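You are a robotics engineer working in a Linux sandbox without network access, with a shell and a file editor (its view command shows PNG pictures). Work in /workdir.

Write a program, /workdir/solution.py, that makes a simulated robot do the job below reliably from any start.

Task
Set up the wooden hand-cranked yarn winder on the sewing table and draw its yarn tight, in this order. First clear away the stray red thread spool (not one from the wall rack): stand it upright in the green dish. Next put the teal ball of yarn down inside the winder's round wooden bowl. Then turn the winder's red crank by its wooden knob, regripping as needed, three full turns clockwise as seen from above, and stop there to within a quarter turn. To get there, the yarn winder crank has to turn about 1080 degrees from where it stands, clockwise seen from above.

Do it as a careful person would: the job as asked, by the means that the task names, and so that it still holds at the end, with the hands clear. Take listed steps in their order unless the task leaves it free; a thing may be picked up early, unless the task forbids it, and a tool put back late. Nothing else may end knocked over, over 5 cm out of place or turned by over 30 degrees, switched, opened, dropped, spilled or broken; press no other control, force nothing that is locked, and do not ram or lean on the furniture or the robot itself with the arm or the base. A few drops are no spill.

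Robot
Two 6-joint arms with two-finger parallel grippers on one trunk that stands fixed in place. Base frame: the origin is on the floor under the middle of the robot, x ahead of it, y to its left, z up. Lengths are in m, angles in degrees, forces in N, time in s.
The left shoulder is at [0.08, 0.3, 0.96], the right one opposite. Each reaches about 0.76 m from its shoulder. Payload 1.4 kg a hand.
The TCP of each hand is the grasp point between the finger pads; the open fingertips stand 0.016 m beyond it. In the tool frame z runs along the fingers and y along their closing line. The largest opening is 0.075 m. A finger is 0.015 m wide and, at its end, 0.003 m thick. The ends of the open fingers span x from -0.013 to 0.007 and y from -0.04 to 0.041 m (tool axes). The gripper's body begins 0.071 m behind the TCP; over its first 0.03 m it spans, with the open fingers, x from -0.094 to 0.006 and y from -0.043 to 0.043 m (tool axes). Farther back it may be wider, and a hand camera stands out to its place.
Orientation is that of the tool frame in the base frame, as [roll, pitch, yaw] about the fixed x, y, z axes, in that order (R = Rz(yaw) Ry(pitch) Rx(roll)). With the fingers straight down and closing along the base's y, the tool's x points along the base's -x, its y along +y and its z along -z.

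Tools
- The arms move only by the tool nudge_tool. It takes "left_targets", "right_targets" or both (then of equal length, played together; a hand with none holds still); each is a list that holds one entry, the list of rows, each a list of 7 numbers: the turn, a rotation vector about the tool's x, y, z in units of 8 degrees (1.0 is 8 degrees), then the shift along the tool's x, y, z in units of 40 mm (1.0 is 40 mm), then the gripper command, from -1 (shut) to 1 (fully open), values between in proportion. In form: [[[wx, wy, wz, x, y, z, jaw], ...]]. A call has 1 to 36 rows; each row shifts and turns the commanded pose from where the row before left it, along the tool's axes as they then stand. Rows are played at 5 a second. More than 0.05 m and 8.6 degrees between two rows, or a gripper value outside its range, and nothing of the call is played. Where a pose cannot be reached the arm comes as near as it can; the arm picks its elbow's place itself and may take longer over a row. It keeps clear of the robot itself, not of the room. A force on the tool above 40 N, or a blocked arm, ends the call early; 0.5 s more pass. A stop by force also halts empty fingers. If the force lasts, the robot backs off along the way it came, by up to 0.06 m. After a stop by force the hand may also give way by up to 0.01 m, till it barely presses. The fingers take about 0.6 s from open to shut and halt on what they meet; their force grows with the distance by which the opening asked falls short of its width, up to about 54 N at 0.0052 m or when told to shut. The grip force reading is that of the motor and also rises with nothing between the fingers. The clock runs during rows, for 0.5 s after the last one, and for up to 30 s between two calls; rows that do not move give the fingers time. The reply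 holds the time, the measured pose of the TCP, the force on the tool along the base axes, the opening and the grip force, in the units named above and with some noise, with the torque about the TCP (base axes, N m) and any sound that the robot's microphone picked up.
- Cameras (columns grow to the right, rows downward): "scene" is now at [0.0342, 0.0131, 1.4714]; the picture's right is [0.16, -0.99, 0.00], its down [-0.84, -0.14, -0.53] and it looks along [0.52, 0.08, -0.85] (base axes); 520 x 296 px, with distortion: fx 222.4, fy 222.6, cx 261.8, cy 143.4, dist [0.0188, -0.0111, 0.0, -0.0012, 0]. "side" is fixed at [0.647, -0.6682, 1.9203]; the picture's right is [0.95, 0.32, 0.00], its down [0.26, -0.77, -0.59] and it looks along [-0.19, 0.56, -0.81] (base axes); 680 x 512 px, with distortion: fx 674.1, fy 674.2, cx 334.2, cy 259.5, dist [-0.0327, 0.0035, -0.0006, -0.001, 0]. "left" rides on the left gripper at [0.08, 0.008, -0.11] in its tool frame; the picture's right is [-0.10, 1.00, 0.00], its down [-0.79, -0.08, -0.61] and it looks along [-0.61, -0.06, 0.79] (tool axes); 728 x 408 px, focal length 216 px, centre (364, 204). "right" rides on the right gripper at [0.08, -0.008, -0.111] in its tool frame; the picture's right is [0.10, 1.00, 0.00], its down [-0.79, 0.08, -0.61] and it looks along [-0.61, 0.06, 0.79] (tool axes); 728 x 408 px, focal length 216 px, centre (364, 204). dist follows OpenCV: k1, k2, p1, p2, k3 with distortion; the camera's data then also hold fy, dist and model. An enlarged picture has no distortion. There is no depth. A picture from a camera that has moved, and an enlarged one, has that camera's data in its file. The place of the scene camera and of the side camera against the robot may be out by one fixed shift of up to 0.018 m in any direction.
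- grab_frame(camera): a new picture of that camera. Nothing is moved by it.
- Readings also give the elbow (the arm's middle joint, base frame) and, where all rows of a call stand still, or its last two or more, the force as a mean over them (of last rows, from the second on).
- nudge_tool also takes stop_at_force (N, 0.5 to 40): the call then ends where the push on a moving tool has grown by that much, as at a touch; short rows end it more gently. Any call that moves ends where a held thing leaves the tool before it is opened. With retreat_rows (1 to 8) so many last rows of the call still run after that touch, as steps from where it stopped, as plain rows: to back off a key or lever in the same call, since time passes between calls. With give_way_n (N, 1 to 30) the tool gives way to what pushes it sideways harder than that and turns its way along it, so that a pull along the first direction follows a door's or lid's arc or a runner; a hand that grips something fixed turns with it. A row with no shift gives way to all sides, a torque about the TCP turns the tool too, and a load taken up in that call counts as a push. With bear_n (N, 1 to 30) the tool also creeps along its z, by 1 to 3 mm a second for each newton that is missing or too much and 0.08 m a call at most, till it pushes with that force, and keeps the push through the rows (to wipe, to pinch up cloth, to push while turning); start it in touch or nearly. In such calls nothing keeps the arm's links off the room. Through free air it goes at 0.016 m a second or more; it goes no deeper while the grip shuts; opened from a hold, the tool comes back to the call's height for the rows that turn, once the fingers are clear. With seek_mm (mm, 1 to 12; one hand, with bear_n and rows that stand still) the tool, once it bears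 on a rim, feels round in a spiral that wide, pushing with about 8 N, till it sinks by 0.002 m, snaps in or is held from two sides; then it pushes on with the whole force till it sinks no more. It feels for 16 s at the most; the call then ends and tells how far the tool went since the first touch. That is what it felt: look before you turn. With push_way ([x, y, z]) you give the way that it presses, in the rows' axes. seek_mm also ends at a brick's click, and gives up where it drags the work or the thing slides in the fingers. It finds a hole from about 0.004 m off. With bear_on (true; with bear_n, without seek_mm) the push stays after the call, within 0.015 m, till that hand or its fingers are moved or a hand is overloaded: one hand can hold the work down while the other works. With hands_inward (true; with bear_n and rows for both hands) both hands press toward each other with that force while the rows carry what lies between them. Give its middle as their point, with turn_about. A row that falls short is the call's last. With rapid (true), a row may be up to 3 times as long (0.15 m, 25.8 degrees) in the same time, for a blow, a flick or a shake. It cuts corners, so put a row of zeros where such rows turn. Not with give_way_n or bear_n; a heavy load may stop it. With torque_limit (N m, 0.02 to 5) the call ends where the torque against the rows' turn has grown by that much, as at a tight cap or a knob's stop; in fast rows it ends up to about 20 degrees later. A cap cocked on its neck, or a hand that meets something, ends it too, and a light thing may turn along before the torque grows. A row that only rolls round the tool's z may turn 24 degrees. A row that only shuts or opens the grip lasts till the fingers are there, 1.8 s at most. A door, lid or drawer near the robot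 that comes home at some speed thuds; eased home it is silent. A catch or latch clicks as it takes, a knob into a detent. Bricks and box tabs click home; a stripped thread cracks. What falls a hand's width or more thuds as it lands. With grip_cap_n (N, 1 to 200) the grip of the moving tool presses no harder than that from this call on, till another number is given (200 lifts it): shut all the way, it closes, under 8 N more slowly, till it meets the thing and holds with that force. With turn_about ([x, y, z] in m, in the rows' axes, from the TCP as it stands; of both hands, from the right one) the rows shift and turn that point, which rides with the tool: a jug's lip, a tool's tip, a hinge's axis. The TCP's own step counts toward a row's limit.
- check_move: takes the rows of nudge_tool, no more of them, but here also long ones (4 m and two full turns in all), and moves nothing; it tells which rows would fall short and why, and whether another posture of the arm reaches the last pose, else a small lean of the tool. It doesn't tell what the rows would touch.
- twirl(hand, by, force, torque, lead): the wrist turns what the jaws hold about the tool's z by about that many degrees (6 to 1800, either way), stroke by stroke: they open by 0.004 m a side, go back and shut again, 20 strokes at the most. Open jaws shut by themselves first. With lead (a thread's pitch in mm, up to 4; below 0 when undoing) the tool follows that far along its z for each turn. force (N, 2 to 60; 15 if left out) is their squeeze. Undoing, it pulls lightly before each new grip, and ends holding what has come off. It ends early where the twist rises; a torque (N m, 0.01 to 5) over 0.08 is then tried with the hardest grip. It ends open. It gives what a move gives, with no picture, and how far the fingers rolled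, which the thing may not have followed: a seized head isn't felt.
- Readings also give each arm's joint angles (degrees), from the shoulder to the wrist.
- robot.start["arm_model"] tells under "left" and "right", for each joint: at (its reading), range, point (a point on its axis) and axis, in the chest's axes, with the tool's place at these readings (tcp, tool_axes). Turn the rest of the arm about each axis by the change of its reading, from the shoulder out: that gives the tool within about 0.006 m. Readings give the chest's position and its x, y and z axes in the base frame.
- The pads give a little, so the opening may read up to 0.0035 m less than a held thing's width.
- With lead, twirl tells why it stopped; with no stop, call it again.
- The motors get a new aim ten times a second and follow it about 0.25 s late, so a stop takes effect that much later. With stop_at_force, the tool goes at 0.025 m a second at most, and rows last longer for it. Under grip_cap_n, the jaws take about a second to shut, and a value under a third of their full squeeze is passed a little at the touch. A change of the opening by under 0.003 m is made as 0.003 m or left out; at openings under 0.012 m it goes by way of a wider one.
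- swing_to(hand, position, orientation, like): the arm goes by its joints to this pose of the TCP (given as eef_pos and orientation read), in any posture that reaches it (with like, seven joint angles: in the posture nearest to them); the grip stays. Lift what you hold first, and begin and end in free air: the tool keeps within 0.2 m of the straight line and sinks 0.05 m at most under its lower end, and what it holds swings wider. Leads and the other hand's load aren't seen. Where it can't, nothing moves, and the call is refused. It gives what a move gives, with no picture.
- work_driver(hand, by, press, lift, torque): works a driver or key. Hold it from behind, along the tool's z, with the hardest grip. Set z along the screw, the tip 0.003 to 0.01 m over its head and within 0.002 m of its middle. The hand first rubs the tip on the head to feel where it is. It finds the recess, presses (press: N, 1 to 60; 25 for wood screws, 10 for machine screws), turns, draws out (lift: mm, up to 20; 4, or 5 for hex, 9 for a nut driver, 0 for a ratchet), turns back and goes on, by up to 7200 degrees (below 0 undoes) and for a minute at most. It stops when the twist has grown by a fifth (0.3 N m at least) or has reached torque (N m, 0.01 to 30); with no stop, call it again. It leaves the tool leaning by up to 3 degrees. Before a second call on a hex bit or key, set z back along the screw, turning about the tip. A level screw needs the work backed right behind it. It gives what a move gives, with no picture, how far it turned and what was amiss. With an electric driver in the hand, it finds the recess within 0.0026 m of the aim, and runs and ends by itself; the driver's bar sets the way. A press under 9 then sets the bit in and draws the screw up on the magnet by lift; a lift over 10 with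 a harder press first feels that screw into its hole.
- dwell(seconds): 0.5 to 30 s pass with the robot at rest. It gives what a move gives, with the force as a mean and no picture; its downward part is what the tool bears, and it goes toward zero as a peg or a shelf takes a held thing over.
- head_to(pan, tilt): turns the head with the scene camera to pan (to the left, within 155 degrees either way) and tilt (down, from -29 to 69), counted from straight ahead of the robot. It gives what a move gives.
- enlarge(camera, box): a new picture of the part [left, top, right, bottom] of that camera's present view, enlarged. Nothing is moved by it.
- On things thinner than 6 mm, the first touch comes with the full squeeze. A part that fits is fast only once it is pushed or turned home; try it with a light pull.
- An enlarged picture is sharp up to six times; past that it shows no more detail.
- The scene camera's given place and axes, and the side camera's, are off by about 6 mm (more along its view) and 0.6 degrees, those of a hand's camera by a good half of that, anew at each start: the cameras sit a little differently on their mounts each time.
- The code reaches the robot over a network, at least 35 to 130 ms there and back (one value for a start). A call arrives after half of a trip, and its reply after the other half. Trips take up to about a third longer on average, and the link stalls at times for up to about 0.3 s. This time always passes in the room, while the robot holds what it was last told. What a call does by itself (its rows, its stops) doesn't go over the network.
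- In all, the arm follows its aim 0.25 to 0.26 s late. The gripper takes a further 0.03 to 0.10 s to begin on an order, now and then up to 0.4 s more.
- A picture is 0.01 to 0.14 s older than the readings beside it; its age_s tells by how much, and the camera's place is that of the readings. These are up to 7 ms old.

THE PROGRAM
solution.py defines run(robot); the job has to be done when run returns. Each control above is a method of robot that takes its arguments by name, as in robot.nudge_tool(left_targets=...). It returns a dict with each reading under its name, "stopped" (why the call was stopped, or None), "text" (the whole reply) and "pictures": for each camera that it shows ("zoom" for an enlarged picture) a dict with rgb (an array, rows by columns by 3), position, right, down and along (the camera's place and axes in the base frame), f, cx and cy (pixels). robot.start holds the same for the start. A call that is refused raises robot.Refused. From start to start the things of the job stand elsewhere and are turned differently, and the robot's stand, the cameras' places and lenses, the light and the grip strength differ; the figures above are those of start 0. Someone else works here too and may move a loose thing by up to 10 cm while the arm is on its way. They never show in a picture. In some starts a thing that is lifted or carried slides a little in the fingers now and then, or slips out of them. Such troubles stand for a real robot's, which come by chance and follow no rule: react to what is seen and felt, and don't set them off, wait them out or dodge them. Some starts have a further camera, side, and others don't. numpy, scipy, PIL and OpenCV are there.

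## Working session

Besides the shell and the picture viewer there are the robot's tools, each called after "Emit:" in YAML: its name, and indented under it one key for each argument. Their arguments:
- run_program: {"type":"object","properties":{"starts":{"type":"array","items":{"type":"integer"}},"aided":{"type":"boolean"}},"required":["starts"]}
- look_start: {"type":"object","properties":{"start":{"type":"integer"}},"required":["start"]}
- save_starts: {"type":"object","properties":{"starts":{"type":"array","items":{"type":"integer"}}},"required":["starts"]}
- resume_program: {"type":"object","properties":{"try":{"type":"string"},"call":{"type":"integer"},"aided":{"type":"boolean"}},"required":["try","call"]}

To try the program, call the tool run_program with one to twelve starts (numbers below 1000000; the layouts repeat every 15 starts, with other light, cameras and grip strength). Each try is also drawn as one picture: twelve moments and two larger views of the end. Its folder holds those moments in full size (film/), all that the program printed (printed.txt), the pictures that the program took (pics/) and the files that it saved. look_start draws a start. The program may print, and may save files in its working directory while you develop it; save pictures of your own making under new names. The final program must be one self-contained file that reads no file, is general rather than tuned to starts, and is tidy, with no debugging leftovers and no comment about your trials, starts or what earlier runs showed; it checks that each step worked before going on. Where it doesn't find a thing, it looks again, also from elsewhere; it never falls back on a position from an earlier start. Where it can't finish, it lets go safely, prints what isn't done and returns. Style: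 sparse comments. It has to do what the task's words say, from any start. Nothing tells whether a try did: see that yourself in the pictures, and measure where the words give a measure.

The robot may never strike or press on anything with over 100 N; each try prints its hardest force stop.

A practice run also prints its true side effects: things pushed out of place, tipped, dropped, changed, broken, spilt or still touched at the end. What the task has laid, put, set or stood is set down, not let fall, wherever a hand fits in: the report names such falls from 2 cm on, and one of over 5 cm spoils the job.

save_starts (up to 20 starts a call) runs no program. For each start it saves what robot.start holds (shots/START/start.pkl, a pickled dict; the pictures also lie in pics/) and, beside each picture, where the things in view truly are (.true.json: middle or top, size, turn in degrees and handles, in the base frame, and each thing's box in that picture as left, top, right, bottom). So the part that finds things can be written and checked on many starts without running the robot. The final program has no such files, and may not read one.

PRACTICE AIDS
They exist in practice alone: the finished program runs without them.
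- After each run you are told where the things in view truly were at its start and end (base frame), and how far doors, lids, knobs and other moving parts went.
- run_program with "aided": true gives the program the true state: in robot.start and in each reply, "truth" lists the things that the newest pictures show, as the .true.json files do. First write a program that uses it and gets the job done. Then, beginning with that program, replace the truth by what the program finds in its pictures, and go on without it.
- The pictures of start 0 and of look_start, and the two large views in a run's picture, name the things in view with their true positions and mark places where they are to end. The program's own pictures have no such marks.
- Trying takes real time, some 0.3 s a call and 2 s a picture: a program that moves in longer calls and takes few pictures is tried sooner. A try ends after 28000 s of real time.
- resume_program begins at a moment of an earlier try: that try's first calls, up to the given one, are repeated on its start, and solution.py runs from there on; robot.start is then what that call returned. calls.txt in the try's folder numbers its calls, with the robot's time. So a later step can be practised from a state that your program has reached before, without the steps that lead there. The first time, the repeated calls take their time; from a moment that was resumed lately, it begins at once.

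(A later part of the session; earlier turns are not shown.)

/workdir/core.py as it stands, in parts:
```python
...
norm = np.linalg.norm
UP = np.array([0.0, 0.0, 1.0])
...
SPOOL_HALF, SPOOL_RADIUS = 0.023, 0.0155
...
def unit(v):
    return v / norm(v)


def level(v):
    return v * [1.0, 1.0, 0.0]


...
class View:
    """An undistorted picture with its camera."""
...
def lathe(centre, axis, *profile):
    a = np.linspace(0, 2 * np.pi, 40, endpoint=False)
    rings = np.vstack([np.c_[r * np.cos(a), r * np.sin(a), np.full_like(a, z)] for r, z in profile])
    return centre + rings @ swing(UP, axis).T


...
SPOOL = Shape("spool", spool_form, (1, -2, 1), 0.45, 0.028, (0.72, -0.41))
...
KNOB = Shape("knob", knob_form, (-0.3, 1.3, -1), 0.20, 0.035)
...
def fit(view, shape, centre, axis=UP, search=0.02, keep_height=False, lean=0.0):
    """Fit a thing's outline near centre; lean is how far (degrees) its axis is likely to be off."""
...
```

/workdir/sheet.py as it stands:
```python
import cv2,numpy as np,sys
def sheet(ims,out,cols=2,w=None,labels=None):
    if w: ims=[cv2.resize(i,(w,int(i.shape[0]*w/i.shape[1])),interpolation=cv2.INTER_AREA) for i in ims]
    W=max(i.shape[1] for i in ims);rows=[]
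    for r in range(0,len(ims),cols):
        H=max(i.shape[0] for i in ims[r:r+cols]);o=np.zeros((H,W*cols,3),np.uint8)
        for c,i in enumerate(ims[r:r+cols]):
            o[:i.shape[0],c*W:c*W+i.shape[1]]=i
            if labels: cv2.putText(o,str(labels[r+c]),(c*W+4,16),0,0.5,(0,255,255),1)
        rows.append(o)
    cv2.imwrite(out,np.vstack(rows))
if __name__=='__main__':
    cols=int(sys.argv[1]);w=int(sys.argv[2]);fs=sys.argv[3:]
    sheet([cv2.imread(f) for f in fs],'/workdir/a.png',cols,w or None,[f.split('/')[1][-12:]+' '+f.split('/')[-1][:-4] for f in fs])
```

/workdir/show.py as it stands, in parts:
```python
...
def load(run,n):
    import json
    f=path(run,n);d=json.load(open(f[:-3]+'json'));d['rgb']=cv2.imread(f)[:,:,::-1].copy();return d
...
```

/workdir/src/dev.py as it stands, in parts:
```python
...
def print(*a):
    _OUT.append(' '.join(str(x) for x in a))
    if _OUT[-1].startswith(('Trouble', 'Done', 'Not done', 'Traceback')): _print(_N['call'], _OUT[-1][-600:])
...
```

View /workdir/runs/006_start12/film.png

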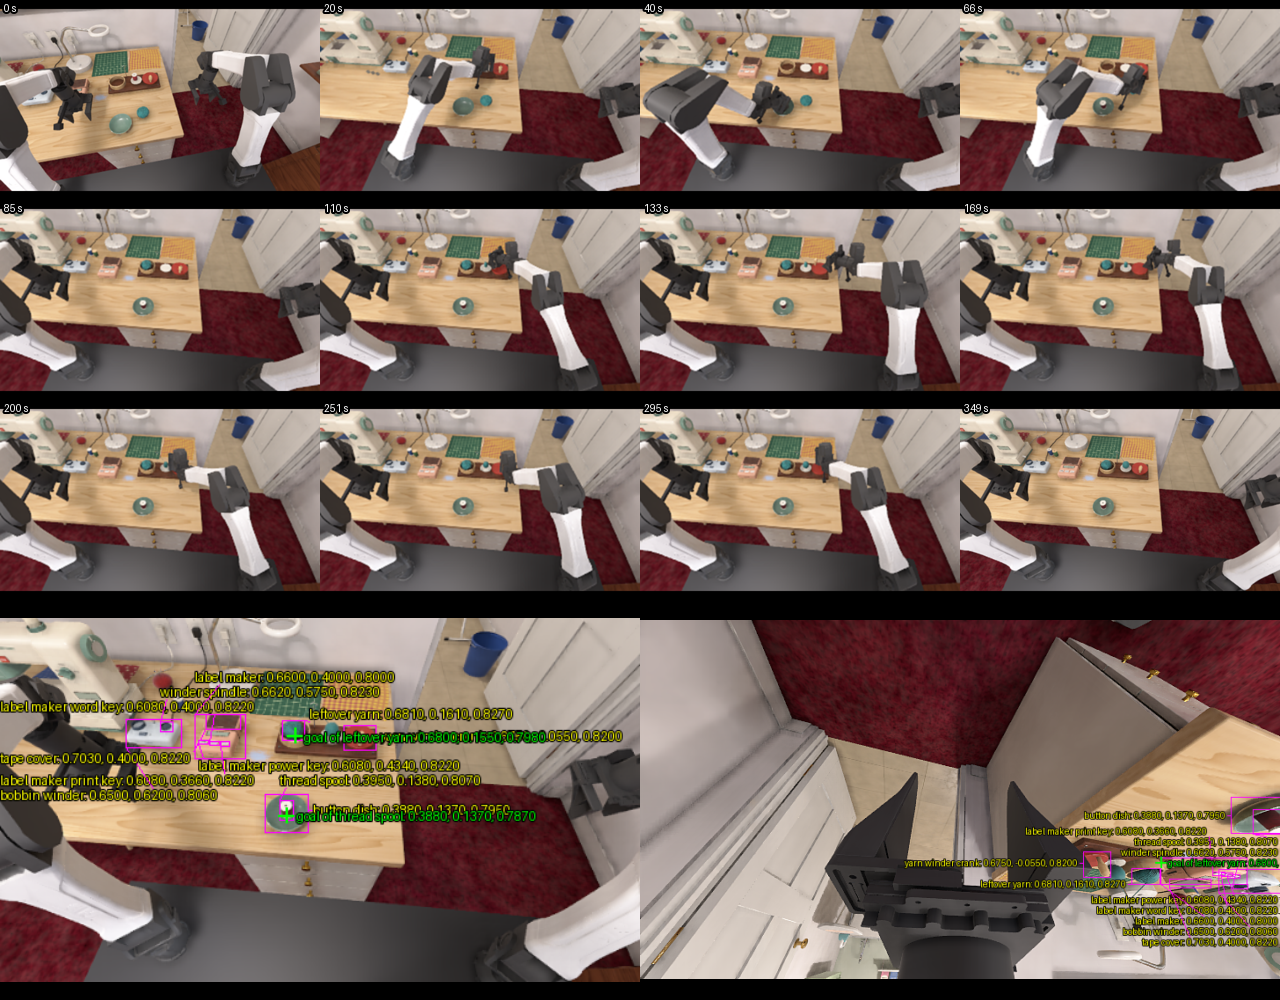

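```bash
cd /workdir && grep -n -B14 -A3 "Trouble" runs/006_start12/out.txt | cut -c1-170; grep "fit#.*crank" runs/006_start12/out.txt | awk '{print $1,$3,$NF}' | tr '\n' ' '; grep "^  crank" runs/006_start12/out.txt | tr '\n' ' ';  python3 show.py 3 520 006_start1 12 13 14 29 30 31 44 45 36 006_start12 55 56 57
```

```text
94-  fit#43 crank s=0.94 c=[ 0.677  -0.0518  0.8099] d=[-0.5  0.7 -0.9] ax=[0.12 0.   0.99] [([0.675, -0.055, 0.82], 90.0)]
95-  crank 174
96-90 t=98.8 r n=1 at=[ 0.6429 -0.0486  0.8484] off=[ 1.7 -1.9  9.5] az=54 ti=65 rot=0.7 gap=0.0521 F=[-1.3, -1.5, 1.8] 
97-91 t=101.5 r n=4 at=[ 0.6449 -0.0483  0.8479] off=[ 3.7 -1.6  9. ] az=54 ti=65 rot=1.2 gap=0.023 F=[-2.7, -0.9, 1.0] 
98-92 t=104.3 r n=11 at=[ 0.6655 -0.0193  0.8504] off=[1.6 3.  2.5] az=-6 ti=65 rot=2.1 gap=0.0216 F=[-11.9, -7.4, 1.0] 
99-93 t=105.9 r n=4 at=[ 0.6656 -0.0222  0.8508] off=[1.7 0.1 2.9] az=-6 ti=65 rot=1.3 gap=0.0518 F=[-5.1, -4.4, 0.0] 
100-94 t=108.3 r n=9 at=[ 0.6694 -0.0136  0.8568] off=[ 0.8  2.3 10.7] az=45 ti=65 rot=1.2 gap=0.0518 F=[-6.1, -1.5, 2.4] 
101-  fit#44 crank s=0.81 c=[ 0.6979 -0.0496  0.8   ] d=[21.   2.2 -9.9] ax=[0.16 0.06 0.99] [([0.677, -0.05, 0.82], 148.9)]
102-  crank 70
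103-96 t=110.1 r n=5 at=[ 0.7112 -0.0038  0.8352] off=[-4.3 10.6 15.5] az=45 ti=65 rot=1.1 gap=0.0518 F=[-6.2, -1.1, 2.8] 
104-97 t=111.0 r n=1 at=[ 0.7115 -0.0049  0.8353] off=[-9.2 17.7 20.5] az=45 ti=65 rot=1.6 gap=0.0518 F=[-20.5, -3.6, 9.0] 
105-98 t=113.6 r n=4 at=[0.705  0.0052 0.8361] off=[-15.7  27.8  21.3] az=45 ti=65 rot=4.2 gap=0.0179 F=[-2.0, 3.2, 6.4] 
106-99 t=115.6 r n=7 at=[ 0.7331 -0.0165  0.8374] off=[-5.5 -4.3  1.3] az=5 ti=65 rot=6.4 gap=0.0176 F=[-0.5, -0.1, 2.3] ['right hand out of reach, approached as far as t
107-100 t=117.2 r n=4 at=[ 0.7358 -0.0175  0.8382] off=[-2.8 -5.3  2.1] az=5 ti=65 rot=6.6 gap=0.0518 F=[0.9, -0.1, 0.8] 
108:Trouble: the knob is out of reach
109-101 t=119.1 r n=6 at=[ 0.6804 -0.0275  0.8496] off=[ -4.  -10.9 -11.9] az=5 ti=65 rot=7.0 gap=0.0518 F=[8.8, 3.6, -2.3] 
110-102 t=125.3 r n=28 at=[ 0.3655 -0.5298  0.9519] off=[ 55.5 -49.6  -8.1] az=0 ti=10 rot=6.9 gap=0.0748 F=[8.3, -4.3, 1.2] 
111-  fit#46 crank s=0.95 c=[ 0.6956 -0.0565  0.82  ] d=[ 9.9  0.6 -0. ] ax=[ 0. -0.  1.] [([0.683, -0.051, 0.82], 218.5)]
fit#3 s=1.00 90.0)] fit#17 s=0.98 90.0)] fit#33 s=0.98 90.0)] fit#41 s=0.95 90.0)] fit#42 s=0.95 90.0)] fit#43 s=0.94 90.0)] fit#44 s=0.81 148.9)] fit#46 s=0.95 218.5)] fit#53 s=1.00 218.5)] fit#54 s=1.00 218.5)] fit#55 s=0.89 218.5)] fit#56 s=0.98 252.9)] fit#57 s=0.88 293.6)] fit#58 s=0.95 341.7)] fit#59 s=0.94 408.6)] fit#60 s=0.95 486.7)] fit#61 s=1.00 531.8)] fit#62 s=1.00 567.2)] fit#63 s=1.00 618.7)] fit#64 s=0.97 657.9)] fit#65 s=0.94 703.7)] fit#66 s=0.92 761.3)] fit#67 s=1.00 839.3)] fit#68 s=0.97 896.4)] fit#69 s=0.89 930.8)] fit#70 s=0.98 982.0)] fit#71 s=0.98 1020.7)] fit#72 s=0.91 1066.3)] fit#73 s=0.95 1122.9)] fit#75 s=1.00 1168.4)]   crank 180   crank 180   crank 180   crank 178   crank 178   crank 174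   crank 70   crank 56   crank 50   crank 50   crank 52   crank 14   crank -30   crank -74   crank -142   crank -217   crank -265   crank -299   crank -352   crank -382   crank -437   crank -494   crank -567   crank -627   crank -661   crank -715   crank -741   crank -798   crank -856   crank -900 
```

View /workdir/a.png

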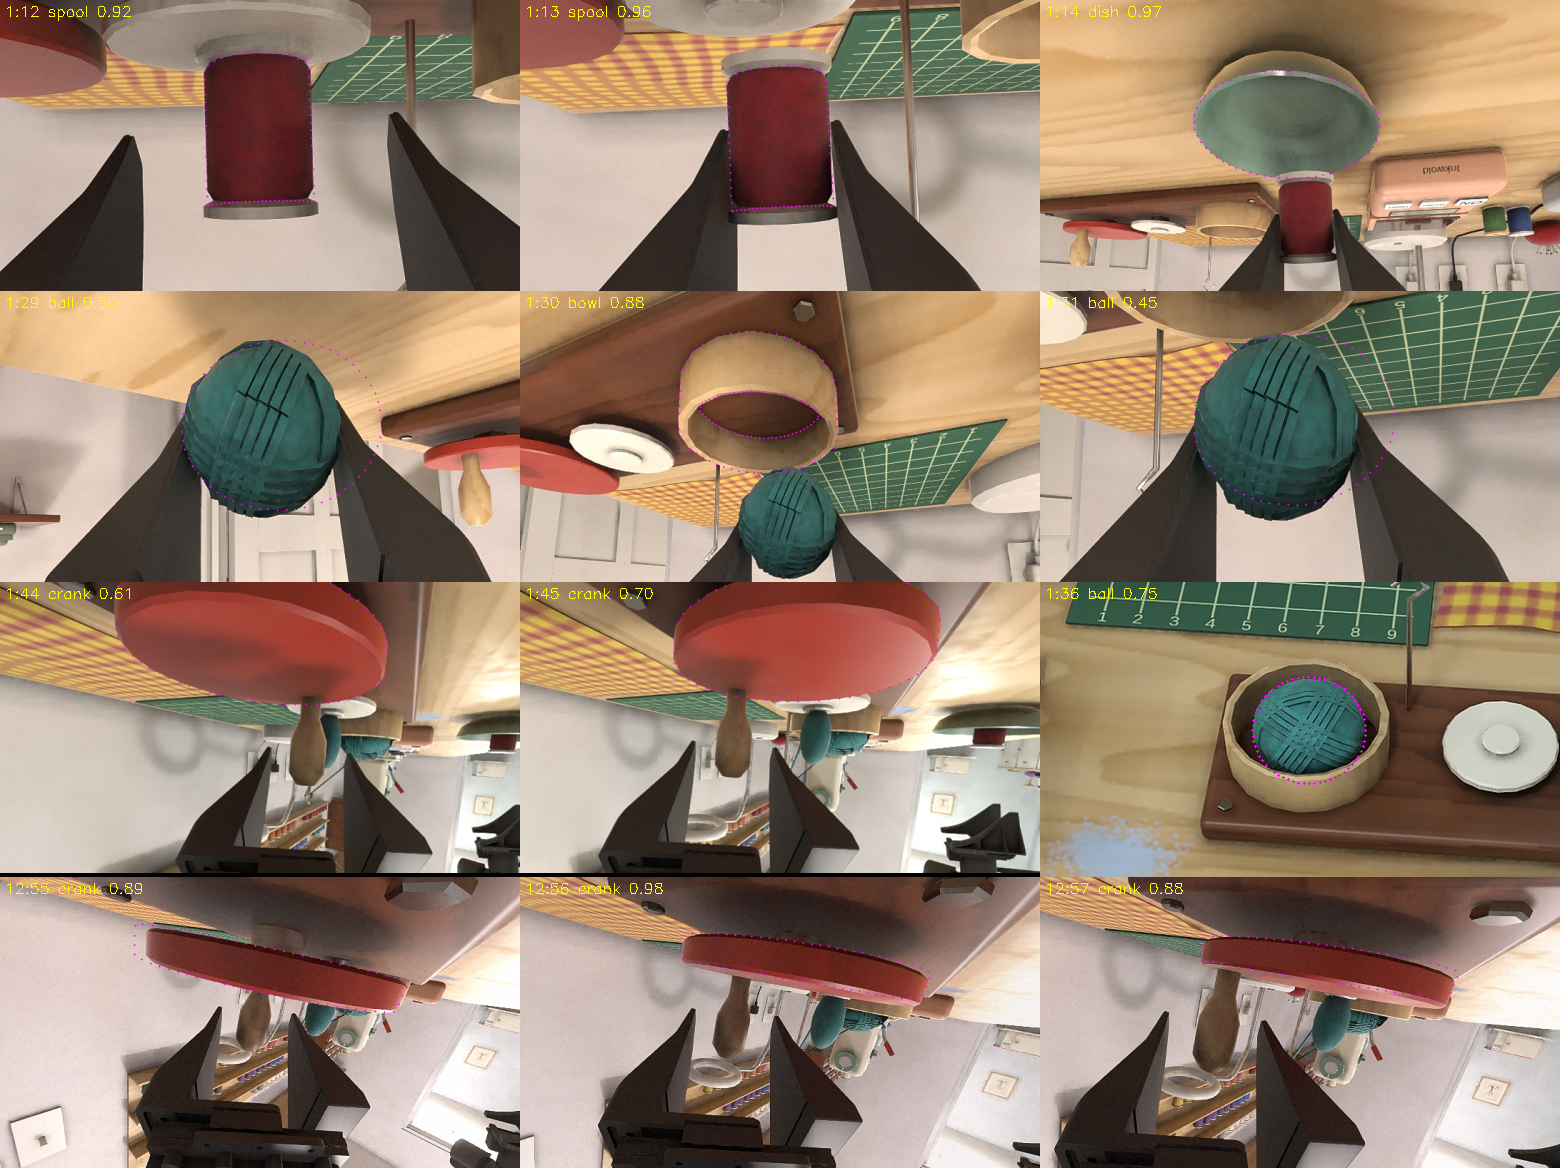

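```bash
cd /workdir && grep -o "right hand out of reach.*" runs/006_start12/out.txt; cat > t_knob.py <<'E'
from core import *
import show,pickle,re,sys
np.set_printoptions(precision=1,suppress=True,linewidth=200)
for run in sys.argv[1:]:
    L=pickle.load(open(run+'/log.pkl','rb'));o=[]
    for l in L:
        if l['shape']!='crank' or l['keep']: continue
        t=[t for t in l['truth'] if t['name']=='yarn winder crank'][0];k=np.array(t['handles'][0])
        d=show.load(run,l['pic']);v=View(d,l['eye']-d['position'])
        if len(o)<2: off=l['centre']-[*t['pivot'][:2],.82]
        f=fit(v,KNOB,k+off,UP,0.01,lean=5)
        o.append([*((f.centre-k)*1000),f.support*100,*((l['centre']-[*t['pivot'][:2],.82])*1000),*np.degrees(f.axis[:2]),*np.degrees(l['axis'][:2])])
    print(np.array(o).T.round().astype(int))
E
python3 t_knob.py runs/006_start1 runs/006_start12
cat > t_spool.py <<'E'
import core
from core import *
import show,pickle,sys
np.set_printoptions(precision=1,suppress=True,linewidth=200)
D=[]
for run in('runs/006_start1','runs/006_start12'):
    L=pickle.load(open(run+'/log.pkl','rb'));ref=[l for l in L if l['shape']=='dish' and not l['keep']][0]['axis']
    for l in [l for l in L if l['shape']=='spool' and not l['keep']][:5]:
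        d=show.load(run,l['pic']);D.append((View(d,l['eye']-d['position']),l,ref))
def form(r0,z0,z1,zf):
    def f(view,centre,axis):
        end = axis if (view.eye - centre) @ axis > 0 else -axis
        end = end if end[2] > -0.9 else axis
        return [lathe(centre,end,(r0,-z0),(0.0143,-z1),(0.0143,z1),(r0,z0))],[lathe(centre,end,(SPOOL_RADIUS,zf),(SPOOL_RADIUS,SPOOL_HALF))]
    return f
for p in[(0.0143,.0185,.018,.019),(0.0125,.019,.0155,.019),(0.0125,.0195,.016,.0195),(0.012,.0195,.0155,.0195),(0.013,.0195,.0165,.0195),(0.012,.02,.016,.02),(0.011,.0195,.0155,.0195)]:
    sh=SPOOL._replace(form=form(*p));o=[]
    for v,l,ref in D:
        f=fit(v,sh,l['centre'],UP,0.01,lean=15);o.append([np.degrees((f.axis-ref)@unit(level(f.centre-v.eye))),f.support*100,(norm(f.centre-v.eye)-norm(l['centre']-v.eye))*1000])
    print(p);print(np.array(o).T)
E
python3 t_spool.py
```

```text
right hand out of reach, approached as far as the arm can: row 7 (row 7: the arm is stretched; short by 0.004 m and 5.0 degrees)']
[[ 5  3  1  1  2  3  4  1  2  2  6  3  2  2  3  5]
 [11 10 11  7  7  6  9  9  7  6 11  9  8  7  7  8]
 [ 7  8  8 10 11  9  5 10 11 10  6  7 10 11  9  8]
 [72 76 85 77 74 80 79 81 78 76 75 91 83 73 76 64]
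 [ 4  3  1  1  1  3  3  1  0  1  3  2  0  1  3  4]
 [ 5  4  7  4  4  3  4  5  4  4  4  4  4  4  4  4]
 [10 11 11 10  9  9  9 11 10  9  8 10 11  9  9 10]
 [-1 -2 -1 -1 -2 -2 -2 -2 -1 -1  1 -1 -1 -2 -1  0]
 [ 1  1  0  0  0  2  1  0  0  1  4  2  0  0  2  2]
 [-2 -2 -2 -2 -2 -2 -2 -2 -2 -2 -2 -2 -2 -2 -2 -2]
 [-1 -1 -1 -1 -1 -1 -1 -1 -1 -1 -1 -1 -1 -1 -1 -1]]
[[  2   3   3   3   6   5   6   8   5   4   4  -1   5   7   8   6   4   4   5   7   9  -3   6   5   3]
 [  8   7   8   3   9   8   9   6   6   7   9  -7   3   5   7   7   6  10   9   9   7  -4   6   7   5]
 [ -7  -6  -4  -3  -6  -6  -2  -3  -5  -3  -5  -6  -3  -3  -3  -3  -3  -4  -7 -11   0  -7  -3  -3  -3]
 [ 86  97  85  78  82  95  51  90  91  90  60  50  65  76  90  93  94  65  45  47  68  57  94  94  86]
 [ -3  -3  -3  18  -3  -3  -3  -1   0   0  -1  -2  -2  -2  -1   1   0  -1  -3  -3  -2   0   0   1   0]
 [  3   2   3   5   5   5   1   4   4   2  -1   0   0   2   4   4   3   0  -1   1  -3   4   4   3   1]
 [ -9  -9 -10 -20  -5  -5  -4  -3  -2  -1  -6 -11  -6  -3  -1   1  -1  -5  -7 -10  -4  -1   0  -1  -4]
 [  4   4   3   3   5   4   5   3   2   4   5   5   3   4   3   3   3   5   4   5   7   3   3   2   5]
 [ -4  -3  -6  -4  -4  -4  -3  -5  -6  -5  -4  -2  -3  -3  -4  -6  -7  -2  -3  -3   1  -4  -6  -7  -2]
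 [  5   5   7   9   5   5   5   5   5   5   6   8   5   5   4   5   5   6   5   8   6   4   5   5   5]
 [ -2  -2   0   3  -3  -3  -2   0   1  -2  -1   1  -2  -2  -3  -3  -3  -1  -2   1  -1  -3  -3  -3  -2]]
(0.0143, 0.0185, 0.018, 0.019)
[[-1.1 -5.5 -6.7  1.1  1.9 -4.1 -9.6 -4.4 -9.8 -7.8]
 [97.3 94.5 93.3 93.4 96.1 92.1 92.1 90.8 84.2 85.5]
 [ 0.1 -0.2  0.  -0.8 -0.8  0.1  0.  -0.   0.1 -0.1]]
(0.0125, 0.019, 0.0155, 0.019)
[[  0.9  -3.4  -4.4   1.2   2.1  -1.5  -6.4  -4.  -10.   -7.9]
 [ 97.3  94.6  95.9  97.3  98.6 100.   97.3  95.9  86.5  86.5]
 [  0.4   0.3   0.5  -0.8  -0.9   0.8  -0.1  -0.2   0.6   0.3]]
(0.0125, 0.0195, 0.016, 0.0195)
[[ -2.2  -6.6  -8.    3.6   4.4  -5.1 -10.9  -1.8  -7.7  -6.2]
 [ 95.9  95.9  95.9  98.6 100.   98.6  97.3  93.2  86.5  89. ]
 [  0.6   0.1   0.2  -0.7  -0.8   0.7  -0.1  -0.1   0.8   1.2]]
(0.012, 0.0195, 0.0155, 0.0195)
[[ -1.4  -5.8  -7.    3.3   4.1  -4.2 -10.   -2.   -8.   -6.1]
 [ 97.2  95.8  95.9  97.3  98.6 100.   98.6  94.6  85.1  82.4]
 [  0.6   0.2   0.7  -0.8  -0.7   0.8  -0.   -0.1   0.8   0.7]]
(0.013, 0.0195, 0.0165, 0.0195)
[[ -3.3  -7.5  -8.9   3.6   4.5  -6.1  -9.5  -1.7  -7.5  -5.7]
 [ 94.6  93.2  91.9  96.  100.   96.   93.3  90.7  86.5  87.8]
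 [  0.3  -0.    0.1  -0.5  -0.7   0.5  -0.3  -0.1   0.8   0.9]]
(0.012, 0.02, 0.016, 0.02)
[[ -4.3  -8.3  -9.3   5.5   6.4  -7.2 -13.3   0.1  -5.9  -4.2]
 [ 97.3  91.8  95.9  97.3 100.   98.6  93.2  90.7  85.1  87.7]
 [  0.5   0.2   0.5  -0.7  -0.6   0.6   0.    0.1   0.9   1.2]]
(0.011, 0.0195, 0.0155, 0.0195)
[[ -0.2  -4.1  -4.5   2.8   3.7  -3.   -3.8  -2.5  -8.4  -6.9]
 [ 98.6  95.9  97.3 100.  100.  100.   86.3 100.   82.2  80.8]
 [  0.3   0.3   0.4  -0.8  -0.8   0.6  -0.5  -0.    0.8   1.3]]
```

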